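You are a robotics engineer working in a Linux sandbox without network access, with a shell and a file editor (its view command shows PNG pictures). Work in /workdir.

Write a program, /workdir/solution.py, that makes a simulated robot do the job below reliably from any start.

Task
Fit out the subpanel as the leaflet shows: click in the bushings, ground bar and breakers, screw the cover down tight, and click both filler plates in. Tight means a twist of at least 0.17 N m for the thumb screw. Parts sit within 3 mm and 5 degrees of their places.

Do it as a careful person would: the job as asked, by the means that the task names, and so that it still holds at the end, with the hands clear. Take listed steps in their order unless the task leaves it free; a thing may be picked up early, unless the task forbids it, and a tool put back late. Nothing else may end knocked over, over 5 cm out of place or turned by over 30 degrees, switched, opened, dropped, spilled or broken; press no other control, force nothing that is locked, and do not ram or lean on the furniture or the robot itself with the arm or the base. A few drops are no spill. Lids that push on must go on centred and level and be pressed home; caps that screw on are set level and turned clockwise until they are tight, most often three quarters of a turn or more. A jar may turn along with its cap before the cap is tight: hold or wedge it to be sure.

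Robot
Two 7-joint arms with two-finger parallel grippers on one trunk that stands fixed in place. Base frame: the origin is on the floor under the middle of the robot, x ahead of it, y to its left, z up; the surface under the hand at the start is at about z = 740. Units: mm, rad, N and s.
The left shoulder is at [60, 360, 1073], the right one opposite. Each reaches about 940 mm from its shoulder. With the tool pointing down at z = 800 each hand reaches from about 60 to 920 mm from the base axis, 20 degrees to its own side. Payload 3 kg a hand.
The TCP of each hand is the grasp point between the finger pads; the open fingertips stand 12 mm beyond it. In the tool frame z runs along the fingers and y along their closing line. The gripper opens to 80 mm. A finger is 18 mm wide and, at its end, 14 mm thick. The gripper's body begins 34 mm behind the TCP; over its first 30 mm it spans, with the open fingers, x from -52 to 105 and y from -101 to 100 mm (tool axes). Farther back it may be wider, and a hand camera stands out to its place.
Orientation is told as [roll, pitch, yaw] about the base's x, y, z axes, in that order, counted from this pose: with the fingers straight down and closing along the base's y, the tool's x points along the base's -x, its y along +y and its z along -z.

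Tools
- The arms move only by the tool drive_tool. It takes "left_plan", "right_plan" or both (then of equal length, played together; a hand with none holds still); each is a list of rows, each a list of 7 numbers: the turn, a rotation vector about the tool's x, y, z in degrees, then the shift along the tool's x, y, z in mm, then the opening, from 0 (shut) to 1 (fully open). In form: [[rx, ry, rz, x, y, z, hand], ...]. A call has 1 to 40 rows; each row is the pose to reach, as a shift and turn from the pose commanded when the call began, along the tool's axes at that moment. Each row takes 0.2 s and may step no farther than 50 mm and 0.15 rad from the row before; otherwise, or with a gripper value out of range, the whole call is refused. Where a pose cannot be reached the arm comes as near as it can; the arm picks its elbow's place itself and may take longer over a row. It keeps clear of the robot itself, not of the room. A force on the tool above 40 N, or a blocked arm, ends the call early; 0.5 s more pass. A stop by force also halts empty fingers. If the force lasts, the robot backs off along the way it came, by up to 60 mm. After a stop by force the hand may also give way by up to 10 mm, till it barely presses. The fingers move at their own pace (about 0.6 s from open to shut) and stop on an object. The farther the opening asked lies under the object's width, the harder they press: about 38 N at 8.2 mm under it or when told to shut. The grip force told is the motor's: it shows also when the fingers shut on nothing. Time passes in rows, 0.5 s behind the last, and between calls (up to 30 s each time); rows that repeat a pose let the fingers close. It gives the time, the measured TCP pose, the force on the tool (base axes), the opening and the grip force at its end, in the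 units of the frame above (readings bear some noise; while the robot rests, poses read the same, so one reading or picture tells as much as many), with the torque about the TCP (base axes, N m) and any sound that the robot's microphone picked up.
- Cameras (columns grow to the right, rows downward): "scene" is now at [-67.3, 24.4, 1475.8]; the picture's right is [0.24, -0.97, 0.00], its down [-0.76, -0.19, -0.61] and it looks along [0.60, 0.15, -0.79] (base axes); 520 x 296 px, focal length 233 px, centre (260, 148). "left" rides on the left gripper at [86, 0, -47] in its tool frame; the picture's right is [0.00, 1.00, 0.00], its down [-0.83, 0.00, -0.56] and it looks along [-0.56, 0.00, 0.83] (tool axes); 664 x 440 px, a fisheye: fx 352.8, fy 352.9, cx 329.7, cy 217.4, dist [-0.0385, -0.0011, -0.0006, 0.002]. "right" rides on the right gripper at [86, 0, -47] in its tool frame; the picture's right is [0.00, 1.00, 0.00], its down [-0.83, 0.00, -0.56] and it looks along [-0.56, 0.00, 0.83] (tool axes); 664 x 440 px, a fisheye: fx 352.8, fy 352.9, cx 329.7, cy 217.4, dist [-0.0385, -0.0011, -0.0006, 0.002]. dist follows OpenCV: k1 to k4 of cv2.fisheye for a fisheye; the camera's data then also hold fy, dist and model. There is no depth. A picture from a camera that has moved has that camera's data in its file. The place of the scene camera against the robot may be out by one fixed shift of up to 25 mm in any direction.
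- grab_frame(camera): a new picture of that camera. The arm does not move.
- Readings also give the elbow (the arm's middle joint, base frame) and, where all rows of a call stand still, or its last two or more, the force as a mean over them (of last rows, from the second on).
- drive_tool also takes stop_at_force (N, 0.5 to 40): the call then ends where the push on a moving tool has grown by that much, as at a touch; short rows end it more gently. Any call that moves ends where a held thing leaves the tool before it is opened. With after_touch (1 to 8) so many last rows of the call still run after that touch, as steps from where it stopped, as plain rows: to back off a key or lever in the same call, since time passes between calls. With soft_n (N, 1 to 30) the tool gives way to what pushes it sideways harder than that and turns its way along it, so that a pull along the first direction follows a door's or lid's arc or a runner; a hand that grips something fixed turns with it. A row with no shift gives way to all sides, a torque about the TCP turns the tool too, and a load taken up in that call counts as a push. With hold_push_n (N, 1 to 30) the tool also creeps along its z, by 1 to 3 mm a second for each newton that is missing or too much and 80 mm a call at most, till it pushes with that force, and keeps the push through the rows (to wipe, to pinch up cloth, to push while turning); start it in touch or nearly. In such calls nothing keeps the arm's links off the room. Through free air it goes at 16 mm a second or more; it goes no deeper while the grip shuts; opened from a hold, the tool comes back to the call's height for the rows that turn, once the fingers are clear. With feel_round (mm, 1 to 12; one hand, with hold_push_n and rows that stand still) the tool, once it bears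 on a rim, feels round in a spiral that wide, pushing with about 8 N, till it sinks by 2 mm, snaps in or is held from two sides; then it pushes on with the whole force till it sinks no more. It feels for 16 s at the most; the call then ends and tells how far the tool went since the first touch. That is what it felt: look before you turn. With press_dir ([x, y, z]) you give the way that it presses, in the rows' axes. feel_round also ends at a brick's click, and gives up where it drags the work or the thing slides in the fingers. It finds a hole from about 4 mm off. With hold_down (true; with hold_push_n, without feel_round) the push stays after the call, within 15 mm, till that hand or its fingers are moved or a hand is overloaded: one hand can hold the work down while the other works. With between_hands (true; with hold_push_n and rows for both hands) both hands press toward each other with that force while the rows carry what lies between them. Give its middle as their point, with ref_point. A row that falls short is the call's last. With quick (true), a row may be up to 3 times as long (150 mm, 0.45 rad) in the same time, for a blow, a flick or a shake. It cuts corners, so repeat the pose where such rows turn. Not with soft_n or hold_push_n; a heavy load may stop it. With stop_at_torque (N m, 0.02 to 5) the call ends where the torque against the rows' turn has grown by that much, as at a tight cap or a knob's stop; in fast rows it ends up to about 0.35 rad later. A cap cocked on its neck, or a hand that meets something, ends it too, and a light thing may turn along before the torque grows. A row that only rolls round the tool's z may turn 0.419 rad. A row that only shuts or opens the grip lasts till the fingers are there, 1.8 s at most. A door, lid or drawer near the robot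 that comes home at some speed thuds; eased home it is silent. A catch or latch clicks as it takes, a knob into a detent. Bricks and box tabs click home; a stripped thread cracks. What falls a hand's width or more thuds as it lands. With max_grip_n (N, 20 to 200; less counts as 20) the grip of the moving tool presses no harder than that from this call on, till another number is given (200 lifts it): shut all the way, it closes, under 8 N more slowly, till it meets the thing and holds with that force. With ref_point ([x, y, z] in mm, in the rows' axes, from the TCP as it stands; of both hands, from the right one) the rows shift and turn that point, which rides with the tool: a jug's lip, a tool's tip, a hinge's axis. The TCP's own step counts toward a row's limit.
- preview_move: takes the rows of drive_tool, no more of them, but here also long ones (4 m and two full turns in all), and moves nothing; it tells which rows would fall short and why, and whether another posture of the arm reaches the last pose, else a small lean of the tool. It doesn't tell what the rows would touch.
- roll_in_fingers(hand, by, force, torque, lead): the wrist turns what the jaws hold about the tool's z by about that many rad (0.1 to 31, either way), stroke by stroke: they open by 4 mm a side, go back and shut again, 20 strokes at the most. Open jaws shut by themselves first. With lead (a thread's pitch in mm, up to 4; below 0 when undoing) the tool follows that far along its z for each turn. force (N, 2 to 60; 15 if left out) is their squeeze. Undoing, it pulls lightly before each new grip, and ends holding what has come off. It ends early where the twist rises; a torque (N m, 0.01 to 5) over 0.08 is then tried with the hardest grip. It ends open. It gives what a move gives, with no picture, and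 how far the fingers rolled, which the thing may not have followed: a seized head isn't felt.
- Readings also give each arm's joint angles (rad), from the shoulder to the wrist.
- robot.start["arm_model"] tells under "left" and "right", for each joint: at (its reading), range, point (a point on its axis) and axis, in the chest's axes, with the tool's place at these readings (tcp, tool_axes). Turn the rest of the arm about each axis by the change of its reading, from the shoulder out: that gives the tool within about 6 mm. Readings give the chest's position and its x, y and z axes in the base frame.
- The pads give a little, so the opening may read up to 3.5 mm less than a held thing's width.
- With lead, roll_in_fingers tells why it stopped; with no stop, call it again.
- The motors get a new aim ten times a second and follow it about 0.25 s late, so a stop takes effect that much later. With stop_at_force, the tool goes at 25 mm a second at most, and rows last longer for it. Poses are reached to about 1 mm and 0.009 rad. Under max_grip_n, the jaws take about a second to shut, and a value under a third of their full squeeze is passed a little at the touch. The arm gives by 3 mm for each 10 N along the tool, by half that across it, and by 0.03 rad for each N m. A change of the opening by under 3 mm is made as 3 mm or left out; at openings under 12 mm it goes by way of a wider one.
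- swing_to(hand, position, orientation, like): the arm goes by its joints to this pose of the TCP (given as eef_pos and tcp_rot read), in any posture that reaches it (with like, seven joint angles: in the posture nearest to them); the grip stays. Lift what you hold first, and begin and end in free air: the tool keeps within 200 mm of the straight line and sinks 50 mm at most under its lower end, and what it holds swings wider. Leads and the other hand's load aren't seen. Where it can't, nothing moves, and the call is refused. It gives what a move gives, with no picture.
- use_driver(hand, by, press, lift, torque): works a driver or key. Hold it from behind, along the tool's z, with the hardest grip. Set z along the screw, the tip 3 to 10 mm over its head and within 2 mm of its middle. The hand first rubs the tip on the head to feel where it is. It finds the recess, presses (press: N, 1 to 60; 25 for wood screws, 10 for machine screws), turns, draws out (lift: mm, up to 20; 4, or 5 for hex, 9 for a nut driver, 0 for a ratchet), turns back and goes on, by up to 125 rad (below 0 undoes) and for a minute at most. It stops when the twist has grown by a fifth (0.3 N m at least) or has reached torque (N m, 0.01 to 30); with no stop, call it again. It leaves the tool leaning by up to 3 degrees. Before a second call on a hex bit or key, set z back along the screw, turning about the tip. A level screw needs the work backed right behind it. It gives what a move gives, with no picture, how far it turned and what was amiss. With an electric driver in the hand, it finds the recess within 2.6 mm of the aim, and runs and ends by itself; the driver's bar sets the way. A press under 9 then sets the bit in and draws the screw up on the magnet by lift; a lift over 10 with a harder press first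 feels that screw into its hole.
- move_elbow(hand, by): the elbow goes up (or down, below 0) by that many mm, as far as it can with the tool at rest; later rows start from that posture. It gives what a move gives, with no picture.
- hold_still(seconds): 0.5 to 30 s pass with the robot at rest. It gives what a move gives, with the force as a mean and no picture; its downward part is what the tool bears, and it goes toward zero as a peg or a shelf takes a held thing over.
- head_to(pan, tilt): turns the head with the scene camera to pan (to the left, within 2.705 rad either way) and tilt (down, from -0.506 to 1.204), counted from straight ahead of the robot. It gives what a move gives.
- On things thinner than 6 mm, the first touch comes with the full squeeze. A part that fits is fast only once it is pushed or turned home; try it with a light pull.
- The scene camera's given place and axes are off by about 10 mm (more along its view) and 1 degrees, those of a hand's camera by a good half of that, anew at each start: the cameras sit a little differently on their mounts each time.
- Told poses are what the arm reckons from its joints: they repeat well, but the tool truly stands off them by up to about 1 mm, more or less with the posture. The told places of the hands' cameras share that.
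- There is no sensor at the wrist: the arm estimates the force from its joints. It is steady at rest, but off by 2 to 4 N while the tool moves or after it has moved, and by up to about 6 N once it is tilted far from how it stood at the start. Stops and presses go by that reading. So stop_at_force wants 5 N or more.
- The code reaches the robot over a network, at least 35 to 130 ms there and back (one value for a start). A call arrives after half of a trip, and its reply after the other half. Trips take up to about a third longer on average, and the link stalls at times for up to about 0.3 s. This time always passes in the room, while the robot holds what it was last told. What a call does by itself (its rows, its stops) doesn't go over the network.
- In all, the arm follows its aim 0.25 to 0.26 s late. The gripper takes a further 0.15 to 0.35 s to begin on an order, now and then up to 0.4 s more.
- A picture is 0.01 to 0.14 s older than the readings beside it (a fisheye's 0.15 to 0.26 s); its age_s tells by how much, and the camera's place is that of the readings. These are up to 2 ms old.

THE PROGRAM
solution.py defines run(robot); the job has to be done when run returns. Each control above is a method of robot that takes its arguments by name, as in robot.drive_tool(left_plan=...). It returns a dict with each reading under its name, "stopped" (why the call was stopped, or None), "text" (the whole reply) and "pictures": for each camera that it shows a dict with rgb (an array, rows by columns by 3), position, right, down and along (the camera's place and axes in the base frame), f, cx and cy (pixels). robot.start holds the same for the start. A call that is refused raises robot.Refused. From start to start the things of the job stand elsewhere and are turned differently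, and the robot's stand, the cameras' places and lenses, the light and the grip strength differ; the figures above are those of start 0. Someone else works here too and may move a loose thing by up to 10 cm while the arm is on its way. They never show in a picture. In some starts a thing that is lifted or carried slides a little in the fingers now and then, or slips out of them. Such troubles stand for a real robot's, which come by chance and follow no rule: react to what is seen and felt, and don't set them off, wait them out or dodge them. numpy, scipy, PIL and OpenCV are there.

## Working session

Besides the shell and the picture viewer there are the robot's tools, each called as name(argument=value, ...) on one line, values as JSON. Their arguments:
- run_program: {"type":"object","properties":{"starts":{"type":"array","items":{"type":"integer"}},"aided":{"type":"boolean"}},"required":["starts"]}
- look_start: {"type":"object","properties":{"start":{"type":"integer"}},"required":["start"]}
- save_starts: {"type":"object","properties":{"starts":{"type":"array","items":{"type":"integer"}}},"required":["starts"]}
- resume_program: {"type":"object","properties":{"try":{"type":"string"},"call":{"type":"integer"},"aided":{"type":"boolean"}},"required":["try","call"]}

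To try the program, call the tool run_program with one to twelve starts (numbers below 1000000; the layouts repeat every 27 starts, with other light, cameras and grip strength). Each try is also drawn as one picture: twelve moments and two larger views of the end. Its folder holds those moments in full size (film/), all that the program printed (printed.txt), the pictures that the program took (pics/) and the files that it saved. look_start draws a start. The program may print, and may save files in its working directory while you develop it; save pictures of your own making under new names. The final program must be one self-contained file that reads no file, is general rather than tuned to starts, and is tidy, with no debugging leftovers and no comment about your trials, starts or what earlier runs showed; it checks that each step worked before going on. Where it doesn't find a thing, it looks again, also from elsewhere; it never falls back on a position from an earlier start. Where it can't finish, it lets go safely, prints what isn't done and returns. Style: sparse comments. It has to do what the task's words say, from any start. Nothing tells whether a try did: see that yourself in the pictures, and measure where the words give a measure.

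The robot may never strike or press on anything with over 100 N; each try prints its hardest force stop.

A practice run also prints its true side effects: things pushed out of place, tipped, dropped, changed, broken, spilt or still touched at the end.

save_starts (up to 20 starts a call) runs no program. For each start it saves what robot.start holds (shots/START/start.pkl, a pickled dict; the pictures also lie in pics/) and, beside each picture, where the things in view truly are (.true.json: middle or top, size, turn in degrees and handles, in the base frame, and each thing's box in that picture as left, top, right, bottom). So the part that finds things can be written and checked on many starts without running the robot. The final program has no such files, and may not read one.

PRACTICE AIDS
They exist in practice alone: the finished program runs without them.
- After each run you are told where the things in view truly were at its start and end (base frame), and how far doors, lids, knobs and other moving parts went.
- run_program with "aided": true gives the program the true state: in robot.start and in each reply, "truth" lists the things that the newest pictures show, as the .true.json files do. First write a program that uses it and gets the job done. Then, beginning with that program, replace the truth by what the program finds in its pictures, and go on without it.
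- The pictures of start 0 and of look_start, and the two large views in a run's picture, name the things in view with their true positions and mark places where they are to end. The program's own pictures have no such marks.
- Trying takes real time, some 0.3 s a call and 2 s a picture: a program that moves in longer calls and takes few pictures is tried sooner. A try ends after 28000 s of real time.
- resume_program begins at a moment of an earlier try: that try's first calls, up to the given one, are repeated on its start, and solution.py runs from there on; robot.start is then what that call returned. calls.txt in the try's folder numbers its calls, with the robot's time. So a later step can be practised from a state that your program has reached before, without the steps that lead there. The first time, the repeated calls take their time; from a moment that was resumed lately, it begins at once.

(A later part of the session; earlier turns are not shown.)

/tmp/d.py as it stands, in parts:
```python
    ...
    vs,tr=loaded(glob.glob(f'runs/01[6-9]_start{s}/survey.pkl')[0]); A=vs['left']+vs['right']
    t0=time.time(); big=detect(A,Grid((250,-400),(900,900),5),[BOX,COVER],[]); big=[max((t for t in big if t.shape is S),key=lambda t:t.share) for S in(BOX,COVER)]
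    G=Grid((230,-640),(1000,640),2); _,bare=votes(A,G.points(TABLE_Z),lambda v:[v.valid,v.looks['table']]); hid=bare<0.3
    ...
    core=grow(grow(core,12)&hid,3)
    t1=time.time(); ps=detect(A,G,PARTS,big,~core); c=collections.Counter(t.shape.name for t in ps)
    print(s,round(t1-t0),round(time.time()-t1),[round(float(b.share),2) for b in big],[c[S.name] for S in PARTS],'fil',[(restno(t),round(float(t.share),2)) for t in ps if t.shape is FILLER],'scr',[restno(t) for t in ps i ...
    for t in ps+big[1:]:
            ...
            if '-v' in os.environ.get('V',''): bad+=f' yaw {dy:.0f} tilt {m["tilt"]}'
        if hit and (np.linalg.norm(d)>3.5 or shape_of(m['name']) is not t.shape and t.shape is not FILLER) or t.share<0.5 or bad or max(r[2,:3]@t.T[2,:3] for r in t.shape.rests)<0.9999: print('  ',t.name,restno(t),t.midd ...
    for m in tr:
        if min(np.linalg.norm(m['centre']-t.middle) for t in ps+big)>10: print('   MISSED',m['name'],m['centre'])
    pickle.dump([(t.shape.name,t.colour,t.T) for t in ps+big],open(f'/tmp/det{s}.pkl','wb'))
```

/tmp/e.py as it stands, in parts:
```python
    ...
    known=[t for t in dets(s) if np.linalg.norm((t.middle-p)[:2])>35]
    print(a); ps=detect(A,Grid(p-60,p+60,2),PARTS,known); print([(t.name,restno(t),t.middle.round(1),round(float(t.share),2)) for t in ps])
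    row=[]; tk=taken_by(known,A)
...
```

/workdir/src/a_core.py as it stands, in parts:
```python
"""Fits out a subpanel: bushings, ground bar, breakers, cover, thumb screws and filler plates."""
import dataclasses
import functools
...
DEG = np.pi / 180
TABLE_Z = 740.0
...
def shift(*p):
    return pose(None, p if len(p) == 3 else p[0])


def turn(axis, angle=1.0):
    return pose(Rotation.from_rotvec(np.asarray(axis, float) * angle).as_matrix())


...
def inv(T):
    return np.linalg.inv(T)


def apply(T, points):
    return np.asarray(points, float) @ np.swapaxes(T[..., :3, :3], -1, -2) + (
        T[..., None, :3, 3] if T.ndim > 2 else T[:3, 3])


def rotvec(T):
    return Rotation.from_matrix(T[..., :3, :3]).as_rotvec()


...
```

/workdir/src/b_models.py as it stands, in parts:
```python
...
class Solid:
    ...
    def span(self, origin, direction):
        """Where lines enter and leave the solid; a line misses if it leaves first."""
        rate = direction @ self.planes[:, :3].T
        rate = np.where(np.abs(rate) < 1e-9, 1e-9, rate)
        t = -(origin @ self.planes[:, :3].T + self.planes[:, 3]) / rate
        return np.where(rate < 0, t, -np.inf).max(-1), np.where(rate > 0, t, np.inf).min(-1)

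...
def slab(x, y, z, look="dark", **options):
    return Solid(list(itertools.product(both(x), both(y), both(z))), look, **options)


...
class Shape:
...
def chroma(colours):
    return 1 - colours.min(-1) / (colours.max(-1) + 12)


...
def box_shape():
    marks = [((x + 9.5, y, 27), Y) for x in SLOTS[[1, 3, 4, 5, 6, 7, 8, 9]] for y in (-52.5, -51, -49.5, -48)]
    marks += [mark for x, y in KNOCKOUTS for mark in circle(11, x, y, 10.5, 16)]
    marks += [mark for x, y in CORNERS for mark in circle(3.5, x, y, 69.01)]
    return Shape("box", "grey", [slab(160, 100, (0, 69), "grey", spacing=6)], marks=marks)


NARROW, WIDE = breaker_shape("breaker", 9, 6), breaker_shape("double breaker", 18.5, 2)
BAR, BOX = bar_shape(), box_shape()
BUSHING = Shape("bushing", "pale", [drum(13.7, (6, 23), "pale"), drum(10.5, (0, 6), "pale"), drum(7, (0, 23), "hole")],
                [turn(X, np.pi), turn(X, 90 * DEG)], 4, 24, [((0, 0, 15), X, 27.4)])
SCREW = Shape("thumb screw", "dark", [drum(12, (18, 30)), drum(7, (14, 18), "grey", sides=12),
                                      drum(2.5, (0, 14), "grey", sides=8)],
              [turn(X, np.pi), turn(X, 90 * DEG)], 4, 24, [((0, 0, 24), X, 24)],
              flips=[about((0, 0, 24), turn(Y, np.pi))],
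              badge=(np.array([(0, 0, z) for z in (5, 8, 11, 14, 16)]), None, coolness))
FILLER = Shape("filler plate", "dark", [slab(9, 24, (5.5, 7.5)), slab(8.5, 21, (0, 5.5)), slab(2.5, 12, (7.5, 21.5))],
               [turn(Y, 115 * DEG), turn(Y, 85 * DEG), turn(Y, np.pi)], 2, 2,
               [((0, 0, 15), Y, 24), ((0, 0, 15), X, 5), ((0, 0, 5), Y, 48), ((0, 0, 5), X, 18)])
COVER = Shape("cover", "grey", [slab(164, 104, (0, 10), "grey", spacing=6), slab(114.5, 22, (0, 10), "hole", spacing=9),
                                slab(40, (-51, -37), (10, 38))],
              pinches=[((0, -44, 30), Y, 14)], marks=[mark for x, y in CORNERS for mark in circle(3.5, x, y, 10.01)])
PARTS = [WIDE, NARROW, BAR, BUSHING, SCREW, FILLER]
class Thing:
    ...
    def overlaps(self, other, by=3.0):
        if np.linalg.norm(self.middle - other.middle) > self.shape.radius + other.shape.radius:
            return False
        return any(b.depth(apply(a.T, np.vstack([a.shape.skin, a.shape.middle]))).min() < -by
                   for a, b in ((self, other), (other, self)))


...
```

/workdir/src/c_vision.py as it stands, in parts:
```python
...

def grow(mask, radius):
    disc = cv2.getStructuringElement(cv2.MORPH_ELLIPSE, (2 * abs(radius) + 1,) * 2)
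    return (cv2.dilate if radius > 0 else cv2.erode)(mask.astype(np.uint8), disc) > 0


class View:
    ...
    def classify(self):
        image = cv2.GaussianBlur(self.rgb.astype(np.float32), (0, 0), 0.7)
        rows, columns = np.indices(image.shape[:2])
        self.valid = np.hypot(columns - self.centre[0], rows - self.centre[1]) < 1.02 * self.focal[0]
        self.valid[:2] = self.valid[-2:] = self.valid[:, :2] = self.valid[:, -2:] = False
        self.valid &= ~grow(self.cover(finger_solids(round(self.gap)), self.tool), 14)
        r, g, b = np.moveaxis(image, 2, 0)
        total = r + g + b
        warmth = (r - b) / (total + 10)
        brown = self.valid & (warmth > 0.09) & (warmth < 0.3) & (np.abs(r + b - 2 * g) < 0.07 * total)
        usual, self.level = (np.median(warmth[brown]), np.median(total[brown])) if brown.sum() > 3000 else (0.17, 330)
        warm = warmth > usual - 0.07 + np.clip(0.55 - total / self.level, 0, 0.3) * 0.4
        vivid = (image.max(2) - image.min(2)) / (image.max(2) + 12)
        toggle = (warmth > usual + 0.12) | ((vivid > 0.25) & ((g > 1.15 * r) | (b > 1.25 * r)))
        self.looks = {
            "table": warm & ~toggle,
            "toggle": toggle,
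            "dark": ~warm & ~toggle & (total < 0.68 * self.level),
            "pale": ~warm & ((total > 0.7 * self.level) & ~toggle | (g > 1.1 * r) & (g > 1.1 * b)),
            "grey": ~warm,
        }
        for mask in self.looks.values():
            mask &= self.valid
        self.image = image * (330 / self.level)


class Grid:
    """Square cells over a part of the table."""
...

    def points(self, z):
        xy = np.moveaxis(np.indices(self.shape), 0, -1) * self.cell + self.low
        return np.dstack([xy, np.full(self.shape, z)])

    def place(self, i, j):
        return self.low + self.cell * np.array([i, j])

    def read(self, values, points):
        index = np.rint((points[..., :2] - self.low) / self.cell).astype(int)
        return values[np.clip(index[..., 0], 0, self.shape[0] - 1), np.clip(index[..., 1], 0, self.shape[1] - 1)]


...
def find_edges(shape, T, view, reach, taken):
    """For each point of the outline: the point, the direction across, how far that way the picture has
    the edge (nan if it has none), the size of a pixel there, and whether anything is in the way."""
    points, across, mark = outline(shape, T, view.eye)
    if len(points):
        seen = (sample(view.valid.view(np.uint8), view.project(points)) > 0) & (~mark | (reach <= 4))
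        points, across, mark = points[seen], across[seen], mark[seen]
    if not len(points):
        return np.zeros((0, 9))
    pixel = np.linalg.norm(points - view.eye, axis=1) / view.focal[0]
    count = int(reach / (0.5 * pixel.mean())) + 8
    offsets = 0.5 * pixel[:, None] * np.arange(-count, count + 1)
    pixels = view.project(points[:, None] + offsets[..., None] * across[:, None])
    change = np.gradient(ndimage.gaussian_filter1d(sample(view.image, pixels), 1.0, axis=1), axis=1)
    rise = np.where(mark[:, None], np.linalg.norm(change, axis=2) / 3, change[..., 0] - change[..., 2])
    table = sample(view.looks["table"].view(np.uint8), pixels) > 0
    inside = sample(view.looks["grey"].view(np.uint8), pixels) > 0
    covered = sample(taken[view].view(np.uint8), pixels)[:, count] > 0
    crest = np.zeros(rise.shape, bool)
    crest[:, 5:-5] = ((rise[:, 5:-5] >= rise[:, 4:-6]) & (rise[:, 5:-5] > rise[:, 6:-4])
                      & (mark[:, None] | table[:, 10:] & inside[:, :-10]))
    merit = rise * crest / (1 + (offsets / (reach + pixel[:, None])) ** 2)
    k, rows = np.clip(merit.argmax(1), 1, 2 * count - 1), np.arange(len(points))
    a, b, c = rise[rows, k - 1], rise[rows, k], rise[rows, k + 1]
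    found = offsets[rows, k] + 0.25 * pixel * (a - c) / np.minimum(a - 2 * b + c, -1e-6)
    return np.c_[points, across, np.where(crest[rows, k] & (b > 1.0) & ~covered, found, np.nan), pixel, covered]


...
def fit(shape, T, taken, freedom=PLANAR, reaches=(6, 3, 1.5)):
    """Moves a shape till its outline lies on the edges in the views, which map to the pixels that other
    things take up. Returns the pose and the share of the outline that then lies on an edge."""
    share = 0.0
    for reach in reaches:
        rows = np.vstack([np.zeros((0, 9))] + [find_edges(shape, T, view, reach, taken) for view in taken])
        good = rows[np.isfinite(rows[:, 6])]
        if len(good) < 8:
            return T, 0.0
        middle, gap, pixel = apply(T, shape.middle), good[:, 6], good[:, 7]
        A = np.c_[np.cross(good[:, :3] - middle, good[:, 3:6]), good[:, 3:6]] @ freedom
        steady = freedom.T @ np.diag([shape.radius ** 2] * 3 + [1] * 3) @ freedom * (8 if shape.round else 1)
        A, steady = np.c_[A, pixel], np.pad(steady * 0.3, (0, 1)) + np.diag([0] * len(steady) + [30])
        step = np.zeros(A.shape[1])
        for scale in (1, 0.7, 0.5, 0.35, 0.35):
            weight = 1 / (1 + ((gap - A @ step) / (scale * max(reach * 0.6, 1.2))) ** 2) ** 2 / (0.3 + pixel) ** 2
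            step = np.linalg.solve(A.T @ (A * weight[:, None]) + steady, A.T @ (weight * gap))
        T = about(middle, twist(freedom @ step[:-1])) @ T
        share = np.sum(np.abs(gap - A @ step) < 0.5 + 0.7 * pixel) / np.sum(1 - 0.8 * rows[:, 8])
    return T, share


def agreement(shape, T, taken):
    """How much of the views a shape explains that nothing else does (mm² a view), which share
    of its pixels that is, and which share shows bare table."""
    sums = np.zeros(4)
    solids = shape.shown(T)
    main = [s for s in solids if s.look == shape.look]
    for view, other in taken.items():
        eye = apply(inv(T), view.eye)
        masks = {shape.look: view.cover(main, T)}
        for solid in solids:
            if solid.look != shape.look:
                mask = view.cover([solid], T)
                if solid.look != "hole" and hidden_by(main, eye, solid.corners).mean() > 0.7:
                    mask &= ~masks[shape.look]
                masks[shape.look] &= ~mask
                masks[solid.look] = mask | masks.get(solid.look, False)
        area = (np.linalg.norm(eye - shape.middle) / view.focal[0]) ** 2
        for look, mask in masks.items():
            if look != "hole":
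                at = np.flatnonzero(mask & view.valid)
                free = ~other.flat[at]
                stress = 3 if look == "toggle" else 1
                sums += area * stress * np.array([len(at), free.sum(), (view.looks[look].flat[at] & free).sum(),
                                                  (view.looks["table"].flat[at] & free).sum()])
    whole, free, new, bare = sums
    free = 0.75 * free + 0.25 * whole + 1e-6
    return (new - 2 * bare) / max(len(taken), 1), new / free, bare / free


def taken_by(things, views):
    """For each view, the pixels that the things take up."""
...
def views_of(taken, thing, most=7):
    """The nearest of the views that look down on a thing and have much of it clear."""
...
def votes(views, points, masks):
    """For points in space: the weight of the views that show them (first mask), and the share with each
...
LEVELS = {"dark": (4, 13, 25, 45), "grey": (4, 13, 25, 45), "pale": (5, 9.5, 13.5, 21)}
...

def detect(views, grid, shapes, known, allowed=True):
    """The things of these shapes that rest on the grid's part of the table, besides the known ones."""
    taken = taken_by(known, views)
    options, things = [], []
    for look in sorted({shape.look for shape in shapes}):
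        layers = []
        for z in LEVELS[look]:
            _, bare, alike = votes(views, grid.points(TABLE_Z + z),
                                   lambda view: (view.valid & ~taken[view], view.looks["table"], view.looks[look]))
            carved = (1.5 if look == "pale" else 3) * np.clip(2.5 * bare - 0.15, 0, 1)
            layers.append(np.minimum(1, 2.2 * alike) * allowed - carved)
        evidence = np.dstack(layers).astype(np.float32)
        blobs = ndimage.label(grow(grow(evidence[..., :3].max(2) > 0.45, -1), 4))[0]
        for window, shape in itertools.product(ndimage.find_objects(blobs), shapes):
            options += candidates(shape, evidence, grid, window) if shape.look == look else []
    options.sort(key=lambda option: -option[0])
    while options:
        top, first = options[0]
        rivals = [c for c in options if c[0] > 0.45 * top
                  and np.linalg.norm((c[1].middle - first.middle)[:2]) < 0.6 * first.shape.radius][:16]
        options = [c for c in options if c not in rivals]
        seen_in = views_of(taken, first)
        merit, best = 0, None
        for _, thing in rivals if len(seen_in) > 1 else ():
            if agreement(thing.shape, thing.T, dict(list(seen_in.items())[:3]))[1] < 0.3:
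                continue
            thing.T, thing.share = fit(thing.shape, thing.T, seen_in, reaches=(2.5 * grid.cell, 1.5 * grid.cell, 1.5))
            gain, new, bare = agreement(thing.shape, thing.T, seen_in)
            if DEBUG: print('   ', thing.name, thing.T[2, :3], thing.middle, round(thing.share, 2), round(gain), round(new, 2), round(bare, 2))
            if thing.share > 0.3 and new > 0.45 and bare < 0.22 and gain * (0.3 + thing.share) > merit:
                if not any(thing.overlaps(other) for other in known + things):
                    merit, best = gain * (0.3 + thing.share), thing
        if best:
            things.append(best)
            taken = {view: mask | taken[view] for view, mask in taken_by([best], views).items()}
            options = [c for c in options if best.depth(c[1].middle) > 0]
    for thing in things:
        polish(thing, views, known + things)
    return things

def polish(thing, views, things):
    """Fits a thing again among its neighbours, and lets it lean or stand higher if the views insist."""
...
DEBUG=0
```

View /tmp/a.png

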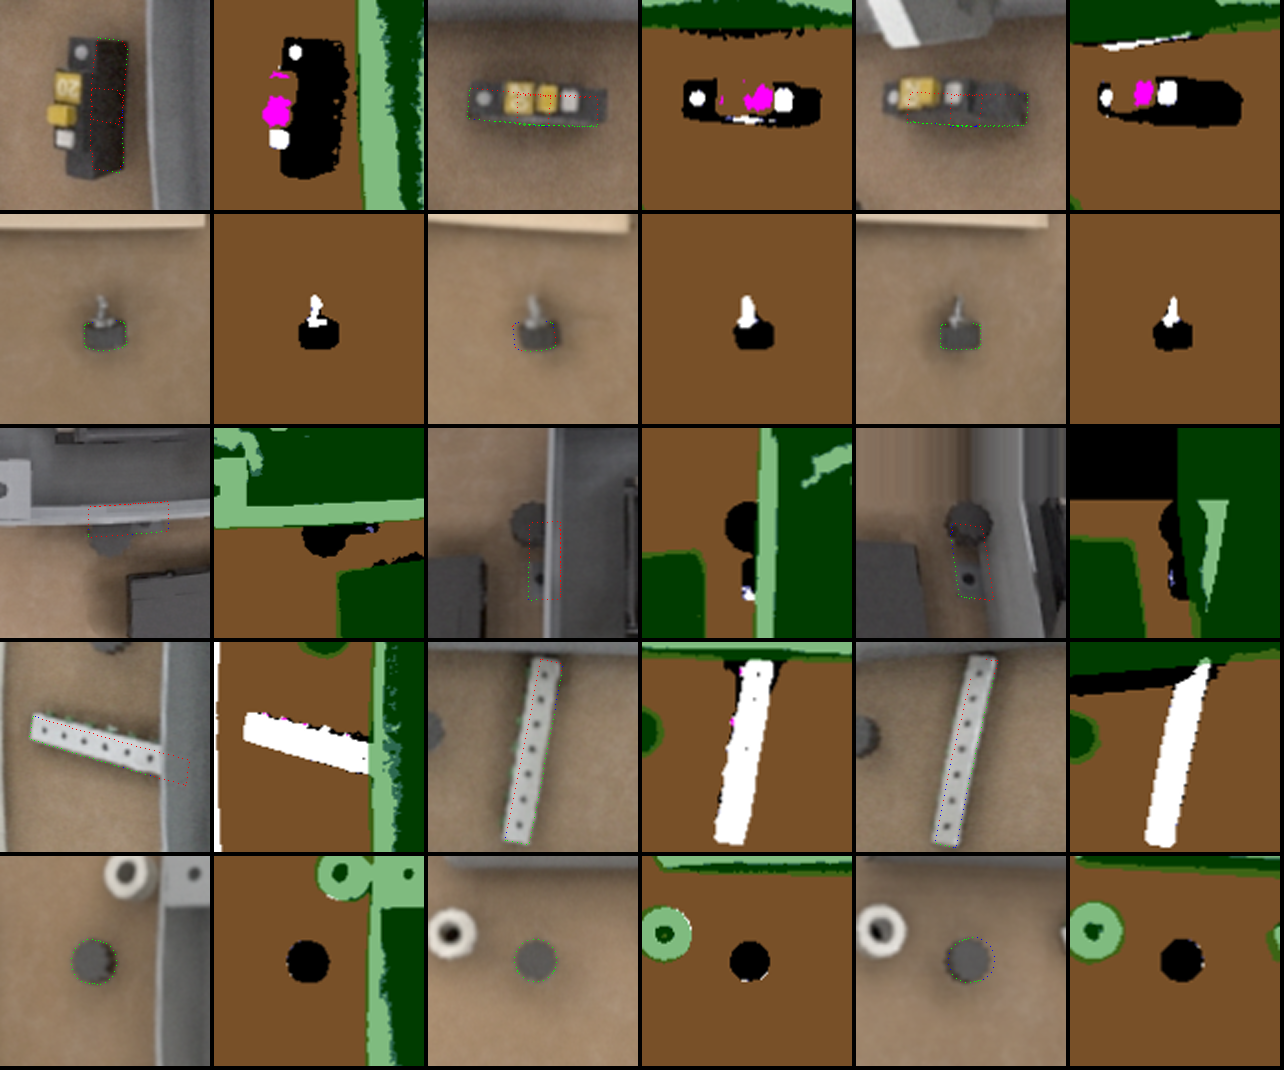

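```bash
cd /workdir && python - <<'E'
s=open('/workdir/src/c_vision.py').read()
old=s[s.index("        brown = self.valid"):s.index("        for mask in self.looks.values():")]
new='''        yellowness = (2 * g - r - b) / (total + 10)
        brown = self.valid & (warmth > 0.09) & (warmth < 0.3) & (np.abs(yellowness) < 0.07)
        usual, tint, self.level = 0.17, 0.0, 330.0
        if brown.sum() > 3000:
            usual, tint, self.level = (np.median(values[brown]) for values in (warmth, yellowness, total))
        warm = warmth > usual - 0.07 + np.clip(0.55 - total / self.level, 0, 0.3) * 0.4
        toggle = (warmth > usual + 0.12) | warm & (yellowness > tint + 0.06) & (total > 0.6 * self.level)
        toggle |= (chroma(image) > 0.3) & ((g > 1.15 * r) | (b > 1.25 * r))
        toggle |= warm & grow(grow(grow(grow(toggle, -1), 1), 5), -5)
        self.looks = {
            "table": warm & ~toggle,
            "bare": grow(warm & ~toggle, -1),
            "toggle": toggle,
            "dark": ~warm & ~toggle & (total < 0.7 * self.level),
            "pale": ~warm & ((total > 0.7 * self.level) & ~toggle | (g > 1.1 * r) & (g > 1.1 * b)),
            "grey": ~warm,
        }
'''
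s=s.replace(old,new)
s=s.replace('(view.looks["table"].flat[at] & free).sum()','(view.looks["bare"].flat[at] & free).sum()')
s=s.replace("and bare < 0.22 and","and bare < 0.17 and")
s=s.replace("        points, across, mark = points[seen], across[seen], mark[seen]\n","        points, across, mark = points[seen], across[seen], mark[seen] | (shape is BAR)\n")
s=s.replace('''                if not any(thing.overlaps(other) for other in known + things):
''','''                if grid.read(allowed, thing.middle) and not any(thing.overlaps(other) for other in known + things):
''')
s=s.replace("def detect(views, grid, shapes, known, allowed=True):","def detect(views, grid, shapes, known, allowed):")
s=s.replace('''        if len(good) < 8:''','''        if len(good) < 8:''')
s=s.replace('''def grow(mask, radius):''','''def grow(mask, radius):''')
s=s.replace('''        for z in LEVELS[look]:''','''        for z in LEVELS[look]:''')
open('/workdir/src/c_vision.py','w').write(s)
s=open('/workdir/src/b_models.py').read()
s=s.replace('''    return Shape("box", "grey", [slab(160, 100, (0, 69), "grey", spacing=6)], marks=marks)''','''    return Shape("box", "grey", [slab(160, 100, (0, 69), "grey", spacing=6), slab(176, 11, (0, 4), "mirror")], marks=marks)''')
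open('/workdir/src/b_models.py','w').write(s)
E
cat > src/e_scene.py <<'E'


# ---------------------------------------------------------------- the scene

class Relief:
    """Heights above the table, over a grid."""

    def __init__(self, grid, heights=None):
        self.grid = grid
        self.heights = np.zeros(grid.shape, np.float32) if heights is None else heights.astype(np.float32)

    def add(self, solids, T):
        for solid in solids:
            corners = (apply(T, solid.corners)[:, :2] - self.grid.low) / self.grid.cell
            low = np.clip(np.floor(corners.min(0)).astype(int), 0, self.grid.shape)
            high = np.clip(np.ceil(corners.max(0)).astype(int) + 1, 0, self.grid.shape)
            window = np.s_[low[0]:high[0], low[1]:high[1]]
            enter, leave = solid.span(apply(inv(T), self.grid.points(TABLE_Z)[window]), T[2, :3])
            self.heights[window] = np.maximum(self.heights[window], np.where(enter < leave, leave, 0))
        return self

    def widened(self, margin):
        n = 2 * int(np.ceil(margin / self.grid.cell)) + 1
        disc = np.hypot(*(np.indices((n, n)) - n // 2)) <= n / 2
        heights = np.where(self.heights > 0, self.heights + 0.7 * margin, 0).astype(np.float32)
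        return Relief(self.grid, cv2.dilate(heights, disc.astype(np.uint8)))

    def clearance(self, points):
        """How far the lowest of each set of points stands above the relief."""
        return (points[..., 2] - TABLE_Z - self.grid.read(self.heights, points)).min(-1)


TABLE = Grid((190, -760), (1100, 860), 2)
HOLDER = slab(101, 18, (0, 20))


def find_holder(views):
    """The wooden screw holder, which differs from the table only in being lighter."""
    grid = Grid(TABLE.low, (1000, 640), 4)
    _, light = votes(views, grid.points(TABLE_Z + 20),
                     lambda view: (view.valid, view.looks["table"] & (view.image.sum(2) > 420)))
    cells = Grid((-120, -120), (120, 120), grid.cell).points(10)
    best, found = 0.45, None
    for yaw in np.arange(0, 180, 3) * DEG:
        depth = HOLDER.depth(apply(turn(Z, -yaw), cells))
        inside, rim = depth < 0, (depth > 3) & (depth < 14)
        scores = cv2.filter2D(light.astype(np.float32), -1, np.float32(inside / inside.sum() - rim / rim.sum()))
        if scores.max() > best:
            best = scores.max()
            found = shift(*grid.place(*np.unravel_index(scores.argmax(), scores.shape)), TABLE_Z) @ turn(Z, yaw)
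    return found


class Scene:
    """What stands where: the box, the loose things, those already fitted, and other obstacles."""

    def __init__(self):
        self.box, self.loose, self.fitted = None, [], []
        self.fixed = Relief(TABLE, np.clip(2 * (TABLE.points(0)[..., 0] - 790), 75, 280))
        self.open = np.ones(TABLE.shape, bool)

    @property
    def things(self):
        return [self.box] * bool(self.box) + self.fitted + self.loose

    def find_large(self, views):
        """Finds the box and the cover, and takes whatever else hides much of the table as an obstacle."""
        grid = Grid((230, -560), (950, 850), 5)
        found = detect(views, grid, [BOX, COVER], [], np.ones(grid.shape, bool))
        box, cover = (max((t for t in found if t.shape is shape), key=lambda t: t.share, default=None)
                      for shape in (BOX, COVER))
        if not box or not cover:
            return False
        self.box, self.loose = box, [cover]
        taken = taken_by([cover], views)
        box.T = max((box.T, box.T @ turn(Z, np.pi)), key=lambda T: fit(BOX, T, views_of(taken, box), reaches=(2,))[1])
        polish(box, views, [cover])
        _, bare = votes(views, TABLE.points(TABLE_Z), lambda view: (view.valid, view.looks["table"]))
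        hidden = (bare < 0.3) & (Relief(TABLE).add(BOX.solids, box.T).add(COVER.solids, cover.T).heights == 0)
        large = cv2.morphologyEx(np.pad(hidden, 20, mode="edge").astype(np.uint8), cv2.MORPH_OPEN, np.ones((55, 55)))
        large = grow(large[20:-20, 20:-20], 14) & grow(grow(hidden, -3), 3)
        self.open = ~grow(large, 3)
        # The leaflet leans back from its front edge; other things at the back are no taller than a carton.
        front = cv2.morphologyEx(large.astype(np.uint8), cv2.MORPH_OPEN, np.ones((1, 150))) > 0
        behind = np.cumsum(large, axis=0) * TABLE.cell
        sloping = (front & (behind < 50)).any(0)
        self.fixed = Relief(TABLE, large * np.clip(2 * behind + 12, np.where(sloping, 0, 95), np.where(sloping, 280, 110)))
        holder = find_holder(views)
        if holder is not None:
            self.fixed.add([HOLDER], holder)
        return True

    def find_parts(self, views, centre=None, radius=None):
        """Finds the loose parts anew, everywhere or round a place."""
        grid = Grid((210, -700), (1010, 700), 2)
        if centre is not None:
            grid = Grid(centre[:2] - radius - 50, centre[:2] + radius + 50, 2)
        self.loose = [t for t in self.loose if t.shape is COVER
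                      or centre is not None and np.linalg.norm((t.middle - centre)[:2]) > radius]
        self.loose += detect(views, grid, PARTS, self.things, TABLE.read(self.open, grid.points(0)))

    def lacking(self):
        """The names of the parts that are neither fitted nor found."""
        have = collections.Counter(t.name for t in self.things if t.share > 0.5)
        return list((NEEDED - have).elements())

    def doubtful(self, views):
        """Places that want a closer look: poor fits, and table that no view has shown and no thing explains."""
        _, bare = votes(views, TABLE.points(TABLE_Z + 6), lambda view: (view.valid, view.looks["table"]))
        sure = [t for t in self.things if t.share > 0.5]
        explained = self.relief(sure, bare=True).widened(2).heights > 0
        hidden = grow(grow((bare < 0.25) & grow(self.open, -8) & ~explained, -2), 2)
        hidden[:25], hidden[-50:], hidden[:, :60], hidden[:, -90:] = False, False, False, False
        labels, count = ndimage.label(hidden)
        blobs = sorted((TABLE.points(TABLE_Z)[labels == k + 1] for k in range(count)), key=len, reverse=True)
        return [t.middle for t in self.loose if t.share <= 0.5] + [b.mean(0) for b in blobs if len(b) > 25]

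    def relief(self, things, bare=False):
        relief = Relief(TABLE, None if bare else self.fixed.heights)
        for thing in things:
            relief.add([s for s in thing.shape.solids if s.look != "hole"], thing.T)
        return relief


BREAKERS = [("orange", WIDE, (0, 1)), ("green", WIDE, (2, 3)), ("red", NARROW, (4,)), ("yellow", NARROW, (5,)),
            ("blue", NARROW, (6,)), ("red", NARROW, (7,)), ("yellow", NARROW, (8,)), ("blue", NARROW, (9,))]
NEEDED = collections.Counter([f"{colour} {shape.name}" for colour, shape, _ in BREAKERS]
                             + [BUSHING.name, SCREW.name] * 4 + [BAR.name, FILLER.name, FILLER.name])
E
sed -i 's/^import dataclasses/import collections\nimport dataclasses/' src/a_core.py
python - <<'E'
s=open('/workdir/src/c_vision.py').read()
s=s.replace('''    def points(self, z):
        xy = np.moveaxis(np.indices(self.shape), 0, -1) * self.cell + self.low
''','''    @functools.lru_cache(8)
    def points(self, z):
        xy = np.moveaxis(np.indices(self.shape), 0, -1) * self.cell + self.low
''')
open('/workdir/src/c_vision.py','w').write(s)
s=open('/tmp/d.py').read()
a=s.index("    t0=time.time()"); b=s.index("c=collections.Counter")
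s=s[:a]+"    t0=time.time(); sc=Scene(); assert sc.find_large(A); big=[sc.box,sc.loose[0]]; t1=time.time(); sc.find_parts(A); ps=sc.loose[1:]; "+s[b:]
s+='''    if sc.lacking(): print('   lacking',sc.lacking(),np.round(sc.doubtful(A))[:,:2].tolist())
    if abs(rotvec(sc.box.T)[2]/DEG+90)>0.3: print('   BOX',rotvec(sc.box.T)/DEG)
    pickle.dump((sc.fixed.heights,sc.open),open(f'/tmp/fix{s}.pkl','wb'))
'''
s=s.replace("for t in ps+big],open","for t in ps+big if t.share>0.45],open")
open('/tmp/d.py','w').write(s)
E
export OMP_NUM_THREADS=1 OPENBLAS_NUM_THREADS=1; (python -u /tmp/d.py 34 40 43 46 48 27 28 29 30 31 32 33 35 > /tmp/d1.txt 2>&1 &) ; timeout 570 python -u /tmp/d.py 44 39 50 51 53 36 37 38 41 42 45 47 49 52 > /tmp/d2.txt 2>&1; cat /tmp/d1.txt /tmp/d2.txt
```

```text
34 7 32 [0.78, 0.98] [2, 6, 1, 4, 3, 2] fil [(0, 0.74), (0, 0.76)] scr [0, 0, 0] bar [(0, 0.97)] bbgorryy
   MISSED thumb screw [822.0, -153.0, 755.0]
   lacking ['thumb screw'] [[478.0, -108.0], [550.0, -187.0], [480.0, -169.0], [700.0, -166.0], [698.0, 94.0]]
40 6 33 [0.83, 0.96] [2, 6, 2, 4, 4, 2] fil [(0, 0.99), (0, 0.95)] scr [0, 0, 0, 0] bar [(2, 0.46), (1, 0.98)] bbgorryy
   ground bar 2 [860. 357. 745.] [ 0. -1. -0.] 0.46  
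43 6 30 [0.78, 0.94] [2, 6, 2, 4, 4, 2] fil [(0, 0.94), (0, 0.67)] scr [0, 0, 0, 0] bar [(1, 0.9), (1, 0.35)] bbgorryy
   ground bar 1 [1009. -628.  745.] [0. 1. 0.] 0.35  
46 6 35 [0.83, 0.86] [2, 6, 1, 4, 4, 2] fil [(0, 0.94), (0, 0.89)] scr [1, 0, 0, 0] bar [(0, 0.97)] bbgorryy
48 6 36 [0.78, 0.96] [2, 6, 3, 5, 4, 2] fil [(0, 0.82), (0, 0.71)] scr [2, 0, 0, 0] bar [(2, 0.44), (1, 0.82), (1, 0.31)] bbgorryy
   ground bar 2 [864. 389. 745.] [ 0. -1. -0.] 0.44  
   ground bar 1 [1004. -573.  745.] [0. 1. 0.] 0.31  
   bushing 1 [872.  35. 752.] [ 0.  0. -1.] 0.33  
   thumb screw 0 [ 841. -177.  758.] [0.02 0.01 1.  ] 0.84  
27 5 32 [0.75, 0.96] [2, 6, 2, 4, 4, 2] fil [(0, 0.71), (0, 0.74)] scr [0, 0, 0, 0] bar [(2, 0.94), (2, 0.41)] bbgorryy
   ground bar 2 [729. 415. 745.] [ 0. -1. -0.] 0.94 ('ground bar', array([-1.17,  0.25,  0.  ])) 
   ground bar 2 [854. 351. 745.] [ 0. -1. -0.] 0.41  
28 6 30 [0.77, 0.87] [2, 6, 1, 4, 5, 1] fil [(0, 0.94)] scr [1, 0, 0, 0, 0] bar [(2, 0.98)] bbgorryy
   ground bar 2 [783. -58. 745.] [ 0. -1. -0.] 0.98 ('ground bar', array([-1.21,  0.79,  0.  ])) 
   thumb screw 1 [ 635. -221.  755.] [ 0.  0. -1.] 0.32  
   lacking ['filler plate'] [[635.0, -221.0], [626.0, -230.0], [702.0, 1.0], [648.0, 148.0], [700.0, 68.0], [570.0, -186.0]]
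29 7 33 [0.83, 0.97] [2, 6, 2, 4, 4, 2] fil [(0, 0.98), (0, 0.95)] scr [1, 0, 0, 0] bar [(1, 0.92), (1, 0.31)] bbgorryy
   ground bar 1 [1008. -625.  745.] [0. 1. 0.] 0.31  
30 6 33 [0.79, 0.97] [2, 6, 2, 4, 4, 2] fil [(0, 0.97), (0, 0.96)] scr [0, 0, 0, 0] bar [(1, 0.73), (2, 0.33)] bbgorryy
   ground bar 2 [1003. -633.  745.] [ 0. -1. -0.] 0.33  
31 6 32 [0.66, 0.9] [2, 6, 2, 4, 4, 2] fil [(0, 0.9), (0, 0.57)] scr [0, 0, 0, 0] bar [(2, 0.77), (2, 0.3)] bbgorryy
   ground bar 2 [676. 245. 745.] [ 0. -1. -0.] 0.77 ('ground bar', array([-1.36, -1.19,  0.  ])) 
   ground bar 2 [1011. -628.  745.] [ 0. -1. -0.] 0.3  
32 5 30 [0.75, 0.98] [2, 6, 1, 4, 4, 2] fil [(0, 0.96), (0, 0.68)] scr [0, 0, 0, 0] bar [(1, 0.6)] bbgorryy
   thumb screw 0 [ 840. -167.  758.] [ 0.03 -0.    1.  ] 0.84 ('thumb screw', array([-0.36, -1.88, -2.67])) 
33 5 29 [0.67, 0.98] [2, 6, 2, 4, 4, 2] fil [(0, 0.77), (0, 0.63)] scr [0, 0, 0, 0] bar [(1, 0.71), (1, 0.32)] bbgorryy
   yellow breaker 2 [ 703. -159.  752.] [ 1.   -0.02 -0.02] 0.74 ('ground fault', array([0.64, 1.51, 2.86])) 
   blue breaker 1 [ 884. -261.  749.] [-1. -0.  0.] 0.53 ('fifteen amp ', array([0.84, 3.77, 0.  ])) 
   ground bar 1 [1005. -665.  745.] [0. 1. 0.] 0.32  
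35 5 27 [0.85, 0.97] [2, 6, 2, 4, 4, 2] fil [(0, 0.85), (0, 0.81)] scr [0, 0, 0, 0] bar [(2, 1.0), (1, 0.34)] bbgorryy
   ground bar 2 [748. 203. 745.] [ 0. -1. -0.] 1.0 ('ground bar', array([-1.03,  0.26,  0.  ])) 
   ground bar 1 [1003. -637.  745.] [0. 1. 0.] 0.34  
44 6 36 [0.81, 0.89] [2, 5, 2, 4, 5, 3] fil [(0, 0.96), (2, 0.37), (0, 0.77)] scr [2, 0, 0, 0, 0] bar [(1, 0.83), (1, 0.34)] bbgorry
   ground bar 1 [1004. -643.  745.] [0. 1. 0.] 0.34  
   filler plate 2 [ 650. -120.  749.] [-1.    0.    0.09] 0.37  
   thumb screw 2 [ 599. -115.  752.] [0. 1. 0.] 0.29  
   MISSED ground fault breaker [620.0, -125.0, 750.0]
   lacking ['yellow breaker'] [[1004.0, -643.0], [650.0, -120.0], [599.0, -115.0], [623.0, -115.0], [979.0, -581.0], [698.0, -35.0], [698.0, 6.0]]
39 7 33 [0.77, 0.89] [2, 5, 1, 4, 5, 3] fil [(0, 0.95), (0, 0.88), (2, 0.35)] scr [2, 0, 0, 0, 0] bar [(2, 0.91)] bbgorry
   ground bar 2 [717.  10. 745.] [ 0. -1. -0.] 0.91  
   thumb screw 2 [ 924. -215.  752.] [0. 1. 0.] 0.32  
   filler plate 2 [ 888. -204.  749.] [-1.    0.    0.09] 0.35  
   MISSED ground fault breaker [909.0, -189.0, 749.0]
   lacking ['yellow breaker'] [[924.0, -215.0], [888.0, -204.0], [982.0, -625.0], [918.0, -217.0], [699.0, 7.0], [700.0, -90.0], [444.0, -88.0], [669.0, 198.0]]
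50 5 29 [0.78, 0.91] [2, 6, 1, 4, 4, 2] fil [(0, 0.97), (0, 0.86)] scr [2, 0, 0, 0] bar [(1, 0.86)] bbgorryy
51 6 32 [0.79, 0.98] [2, 6, 2, 4, 4, 2] fil [(0, 0.64), (0, 0.91)] scr [1, 0, 0, 0] bar [(1, 0.71), (1, 0.36)] bbgorryy
   ground bar 1 [1006. -638.  745.] [0. 1. 0.] 0.36  
53 6 32 [0.74, 0.96] [2, 6, 1, 4, 4, 2] fil [(0, 0.92), (0, 0.81)] scr [0, 0, 0, 0] bar [(2, 0.76)] bbgorryy
   ground bar 2 [745. 286. 745.] [ 0. -1. -0.] 0.76 ('ground bar', array([-0.52, -0.7 ,  0.  ])) 
   thumb screw 0 [ 800. -175.  759.] [ 0.02 -0.01  1.  ] 0.95 ('thumb screw', array([ 0.04, -0.13, -1.87])) 
36 6 30 [0.85, 0.97] [2, 6, 1, 4, 4, 2] fil [(0, 0.67), (0, 0.84)] scr [0, 0, 0, 0] bar [(1, 0.97)] bbgorryy
37 5 28 [0.8, 0.95] [2, 6, 2, 4, 4, 2] fil [(0, 0.97), (0, 0.95)] scr [1, 0, 0, 0] bar [(1, 0.99), (1, 0.37)] bbgorryy
   ground bar 1 [1011. -625.  745.] [0. 1. 0.] 0.37  
38 6 34 [0.7, 0.98] [2, 6, 2, 4, 4, 2] fil [(0, 0.96), (0, 0.75)] scr [1, 1, 0, 0] bar [(2, 0.84), (1, 0.33)] bbgorryy
   ground bar 2 [771. 210. 745.] [ 0. -1. -0.] 0.84 ('ground bar', array([ 0.65, -0.21,  0.  ])) 
   ground bar 1 [1003. -609.  745.] [0. 1. 0.] 0.33  
41 6 32 [0.77, 0.93] [2, 6, 2, 4, 4, 2] fil [(0, 0.9), (0, 0.75)] scr [0, 0, 0, 0] bar [(2, 0.92), (1, 0.34)] bbgorryy
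   ground bar 2 [437. 268. 745.] [ 0. -1. -0.] 0.92 ('ground bar', array([ 1.23, -0.68,  0.  ])) 
   ground bar 1 [1008. -625.  745.] [0. 1. 0.] 0.34  
42 5 32 [0.77, 0.85] [2, 6, 1, 4, 4, 2] fil [(0, 0.92), (0, 0.55)] scr [0, 0, 0, 0] bar [(1, 0.82)] bbgorryy
45 7 31 [0.79, 0.92] [2, 6, 2, 4, 4, 2] fil [(0, 0.98), (0, 0.83)] scr [1, 0, 0, 0] bar [(2, 0.99), (1, 0.41)] bbgorryy
   ground bar 2 [774. 140. 745.] [ 0. -1. -0.] 0.99 ('ground bar', array([-1.35, -0.24,  0.  ])) 
   ground bar 1 [1009. -626.  745.] [0. 1. 0.] 0.41  
47 6 28 [0.75, 0.92] [2, 6, 1, 4, 4, 2] fil [(0, 0.98), (0, 0.81)] scr [1, 0, 0, 0] bar [(1, 0.69)] bbgorryy
   ground bar 1 [763. 156. 745.] [0. 1. 0.] 0.69 ('ground bar', array([ 3.73, -0.07,  0.  ])) 
49 5 30 [0.84, 0.97] [2, 6, 1, 4, 4, 2] fil [(0, 0.97), (0, 0.96)] scr [0, 0, 0, 0] bar [(1, 0.99)] bbgorryy
52 5 30 [0.75, 0.95] [2, 6, 1, 4, 4, 2] fil [(0, 0.75), (0, 0.75)] scr [0, 0, 0, 0] bar [(1, 0.99)] bbgorryy
```

```bash
cd /workdir && export OMP_NUM_THREADS=1 OPENBLAS_NUM_THREADS=1; sed -i 's/ps=detect(A,Grid(p-60,p+60,2),PARTS,known)/G=Grid(p-70,p+70,2); ps=detect(A,G,PARTS,known,np.ones(G.shape,bool))/' /tmp/e.py; python /tmp/e.py 44:620,-125 39:909,-189 34:822,-153 28:630,-225 47:759,156 | cut -c1-150 | awk '!s[$0]++' | awk '/:/||/^\[/||$(NF-3)>0.3' | head -50
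```

```text
44:620,-125
    double breaker [-1.  0.  0.] [ 620.36 -122.97  758.5 ] 0.35 1671 0.66 0.1
    double breaker [1. 0. 0.] [ 620.36 -122.97  758.5 ] 0.35 1672 0.66 0.1
    double breaker [1. 0. 0.] [ 627.41 -100.5   758.5 ] 0.37 1644 0.73 0.07
    double breaker [-1.  0.  0.] [ 627.41 -100.5   758.5 ] 0.37 1651 0.73 0.07
    breaker [-1.  0.  0.] [ 620.33 -125.61  749.  ] 0.59 2138 0.79 0.04
    breaker [1. 0. 0.] [ 620.33 -125.61  749.  ] 0.59 2134 0.78 0.04
    breaker [1. 0. 0.] [ 627.2  -101.32  749.  ] 0.46 1796 0.81 0.01
    breaker [-1.  0.  0.] [ 627.2  -101.32  749.  ] 0.46 1794 0.81 0.01
    filler plate [0. 0. 1.] [ 651.83 -119.73  750.75] 0.39 539 0.87 0.03
    filler plate [0. 0. 1.] [ 651.83 -119.73  750.75] 0.39 542 0.87 0.03
    filler plate [-1.    0.    0.09] [ 649.71 -120.45  749.42] 0.37 551 0.87 0.03
    thumb screw [0. 1. 0.] [ 641.21 -130.48  752.  ] 0.38 63 0.4 0.01
[('filler plate', 0, array([ 652. , -119. ,  750.8]), 0.38)]
39:909,-189
    double breaker [1. 0. 0.] [ 909.28 -187.11  758.5 ] 0.34 1702 0.51 0.1
    double breaker [-1.  0.  0.] [ 909.28 -187.11  758.5 ] 0.34 1700 0.51 0.1
    breaker [1. 0. 0.] [ 908.96 -187.21  749.  ] 0.61 2875 0.66 0.01
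    breaker [-1.  0.  0.] [ 908.96 -187.21  749.  ] 0.61 2879 0.66 0.01
    breaker [-1.  0.  0.] [ 904.93 -199.7   749.  ] 0.31 1692 0.58 0.1
    breaker [1. 0. 0.] [ 904.93 -199.7   749.  ] 0.31 1694 0.58 0.1
    ground bar [0. 1. 0.] [ 906.92 -153.9   745.  ] 0.34 969 0.82 0.01
[('yellow breaker', 1, array([ 908.9, -187.2,  749. ]), 0.7), ('ground bar', 1, array([ 906.5, -154.1,  745. ]), 0.28)]
34:822,-153
    ground bar [0. 0. 1.] [ 856.67 -155.54  748.  ] 0.36 1053 0.95 0.0
    ground bar [0. 0. 1.] [ 856.67 -155.54  748.  ] 0.36 1052 0.95 0.0
    ground bar [ 0.  0. -1.] [ 856.3  -154.38  748.  ] 0.42 1041 0.95 0.01
    ground bar [ 0.  0. -1.] [ 856.3  -154.38  748.  ] 0.42 1037 0.94 0.01
    ground bar [0. 0. 1.] [ 856.56 -140.08  748.  ] 0.35 1049 0.96 0.0
    ground bar [0. 0. 1.] [ 856.56 -140.08  748.  ] 0.35 1049 0.95 0.0
    ground bar [ 0.  0. -1.] [ 856.2  -143.44  748.  ] 0.4 1042 0.95 0.0
    ground bar [0. 0. 1.] [ 888.18 -157.17  748.  ] 0.32 956 0.88 0.01
    ground bar [ 0.  0. -1.] [ 887.69 -157.81  748.  ] 0.34 962 0.88 0.01
    ground bar [ 0.  0. -1.] [ 887.69 -157.81  748.  ] 0.34 961 0.88 0.01
    ground bar [0. 1. 0.] [ 888.42 -155.02  745.  ] 0.32 1285 0.88 0.01
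    thumb screw [ 0.  0. -1.] [ 823.17 -152.79  755.  ] 0.9 381 0.79 0.06
    thumb screw [0. 1. 0.] [ 823.25 -160.1   752.  ] 0.58 160 0.55 0.14
    thumb screw [0. 1. 0.] [ 823.09 -144.06  752.  ] 0.48 114 0.49 0.15
    thumb screw [0. 1. 0.] [ 818.18 -152.8   752.  ] 0.35 131 0.55 0.15
    thumb screw [0. 1. 0.] [ 819.4  -146.09  752.  ] 0.43 126 0.51 0.14
    thumb screw [0. 1. 0.] [ 816.6  -149.21  752.  ] 0.45 135 0.53 0.14
[('ground bar', 2, array([ 856.5, -153.8,  748. ]), 0.46), ('ground bar', 1, array([ 888.5, -154.9,  745. ]), 0.33), ('thumb screw', 1, array([ 823.2,
28:630,-225
    filler plate [0. 0. 1.] [ 626.19 -230.01  750.75] 0.85 820 0.93 0.01
    thumb screw [ 0.  0. -1.] [ 634.01 -220.76  755.  ] 0.31 302 0.79 0.13
[('filler plate', 0, array([ 626.2, -230. ,  750.8]), 0.85)]
47:759,156
    ground bar [0. 0. 1.] [759.24 156.34 748.  ] 0.43 1046 0.99 0.0
    ground bar [ 0.  0. -1.] [759.16 155.75 748.  ] 0.5 1025 0.98 0.01
    ground bar [0. 0. 1.] [759.24 156.34 748.  ] 0.43 1044 0.99 0.0
```

View /tmp/a.png

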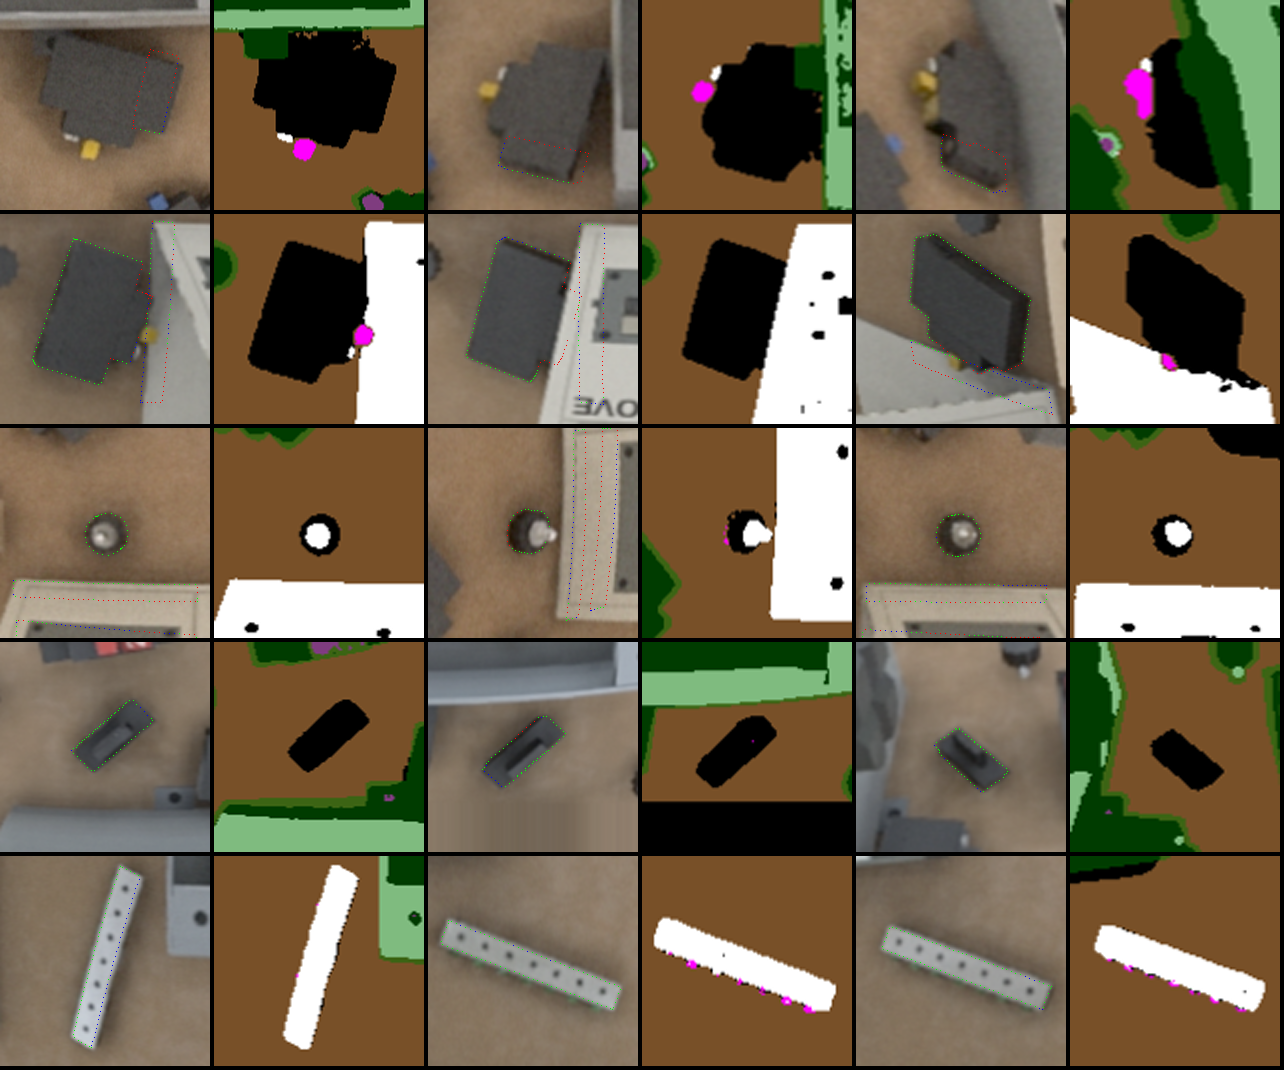

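```bash
cd /workdir && python - <<'E'
s=open('/workdir/src/c_vision.py').read()
a=s.index("    while options:\n"); b=s.index("    for thing in things:\n        polish")
s=s[:a]+'''
    def accept(thing):
        if agreement(thing.shape, thing.T, views_of(taken, thing))[1] > 0.45:
            if not any(thing.overlaps(other) for other in known + things):
                things.append(thing)
                for view, mask in taken_by([thing], views).items():
                    taken[view] |= mask
                options[:] = [c for c in options if thing.depth(c[1].middle) > 0]

    doubtful = []
    while options:
        top, first = options[0]
        rivals = [c for c in options if c[0] > 0.45 * top
                  and np.linalg.norm((c[1].middle - first.middle)[:2]) < 0.6 * first.shape.radius][:16]
        options[:] = [c for c in options if c not in rivals]
        seen_in, merits = views_of(taken, first), {}
        for _, thing in rivals if len(seen_in) > 1 else ():
            if agreement(thing.shape, thing.T, dict(list(seen_in.items())[:3]))[1] < 0.3:
                continue
            thing.T, thing.share = fit(thing.shape, thing.T, seen_in, reaches=(2.5 * grid.cell, 1.5 * grid.cell, 1.5))
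            gain, new, bare = agreement(thing.shape, thing.T, seen_in)
            if DEBUG: print('   ', thing.name, thing.T[2, :3], thing.middle, round(thing.share, 2), round(gain), round(new, 2), round(bare, 2))
            if thing.share > 0.33 and new > 0.45 and bare < 0.17 and grid.read(allowed, thing.middle):
                if not any(thing.overlaps(other) for other in known + things):
                    merits[thing] = gain * thing.share ** 1.5
        if merits and max(merits, key=merits.get).share > 0.5:
            accept(max(merits, key=merits.get))
        else:
            doubtful += merits
    for thing in sorted(doubtful, key=lambda t: -t.share - t.shape.radius / 300):
        accept(thing)
'''+s[b:]
open('/workdir/src/c_vision.py','w').write(s)
s=open('/workdir/src/b_models.py').read()
s=s.replace("slab(176, 11, (0, 4)","slab(176, 11, (0, 2.5)")
open('/workdir/src/b_models.py','w').write(s)
s=open('/workdir/src/e_scene.py').read()
s=s.replace('''        _, bare = votes(views, TABLE.points(TABLE_Z), lambda view: (view.valid, view.looks["table"]))
        hidden =''','''        _, bare, dark = votes(views, TABLE.points(TABLE_Z),
                              lambda view: (view.valid, view.looks["table"], view.looks["dark"]))
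        hidden =''')
s=s.replace("large = grow(large[20:-20, 20:-20], 14) & grow(grow(hidden, -3), 3)","large = large[20:-20, 20:-20] > 0\n        large |= grow(large, 14) & grow(grow(hidden & (dark < 0.5), -3), 3)")
s=s.replace("self.open = ~grow(large, 3)","self.open = ~grow(large, 3) & (np.hypot(*(np.abs(TABLE.points(0)[..., :2]) - (60, 360)).T).T < 930)")
open('/workdir/src/e_scene.py','w').write(s)
s=open('/tmp/d.py').read()
s=s.replace(" or max(r[2,:3]@t.T[2,:3] for r in t.shape.rests)<0.9999"," or np.abs(t.T[2,:3]).max()<0.9999")
s=s.replace("""    print(s,round(t1-t0)""","""    if [c[S.name] for S in PARTS]!=[2,6,1,4,4,2]: print(s,round(t1-t0)""").replace("print('  ',t.name","print('  ',s,t.name")
open('/tmp/d.py','w').write(s)
E
export OMP_NUM_THREADS=1 OPENBLAS_NUM_THREADS=1; (python -u /tmp/d.py 34 40 43 46 48 27 28 29 30 31 32 33 35 52 > /tmp/d1.txt 2>&1 &) ; (python -u /tmp/d.py 44 39 50 51 53 36 37 38 41 42 45 47 49 > /tmp/d2.txt 2>&1 &) ; sleep 1
```

```text
(no output)
```

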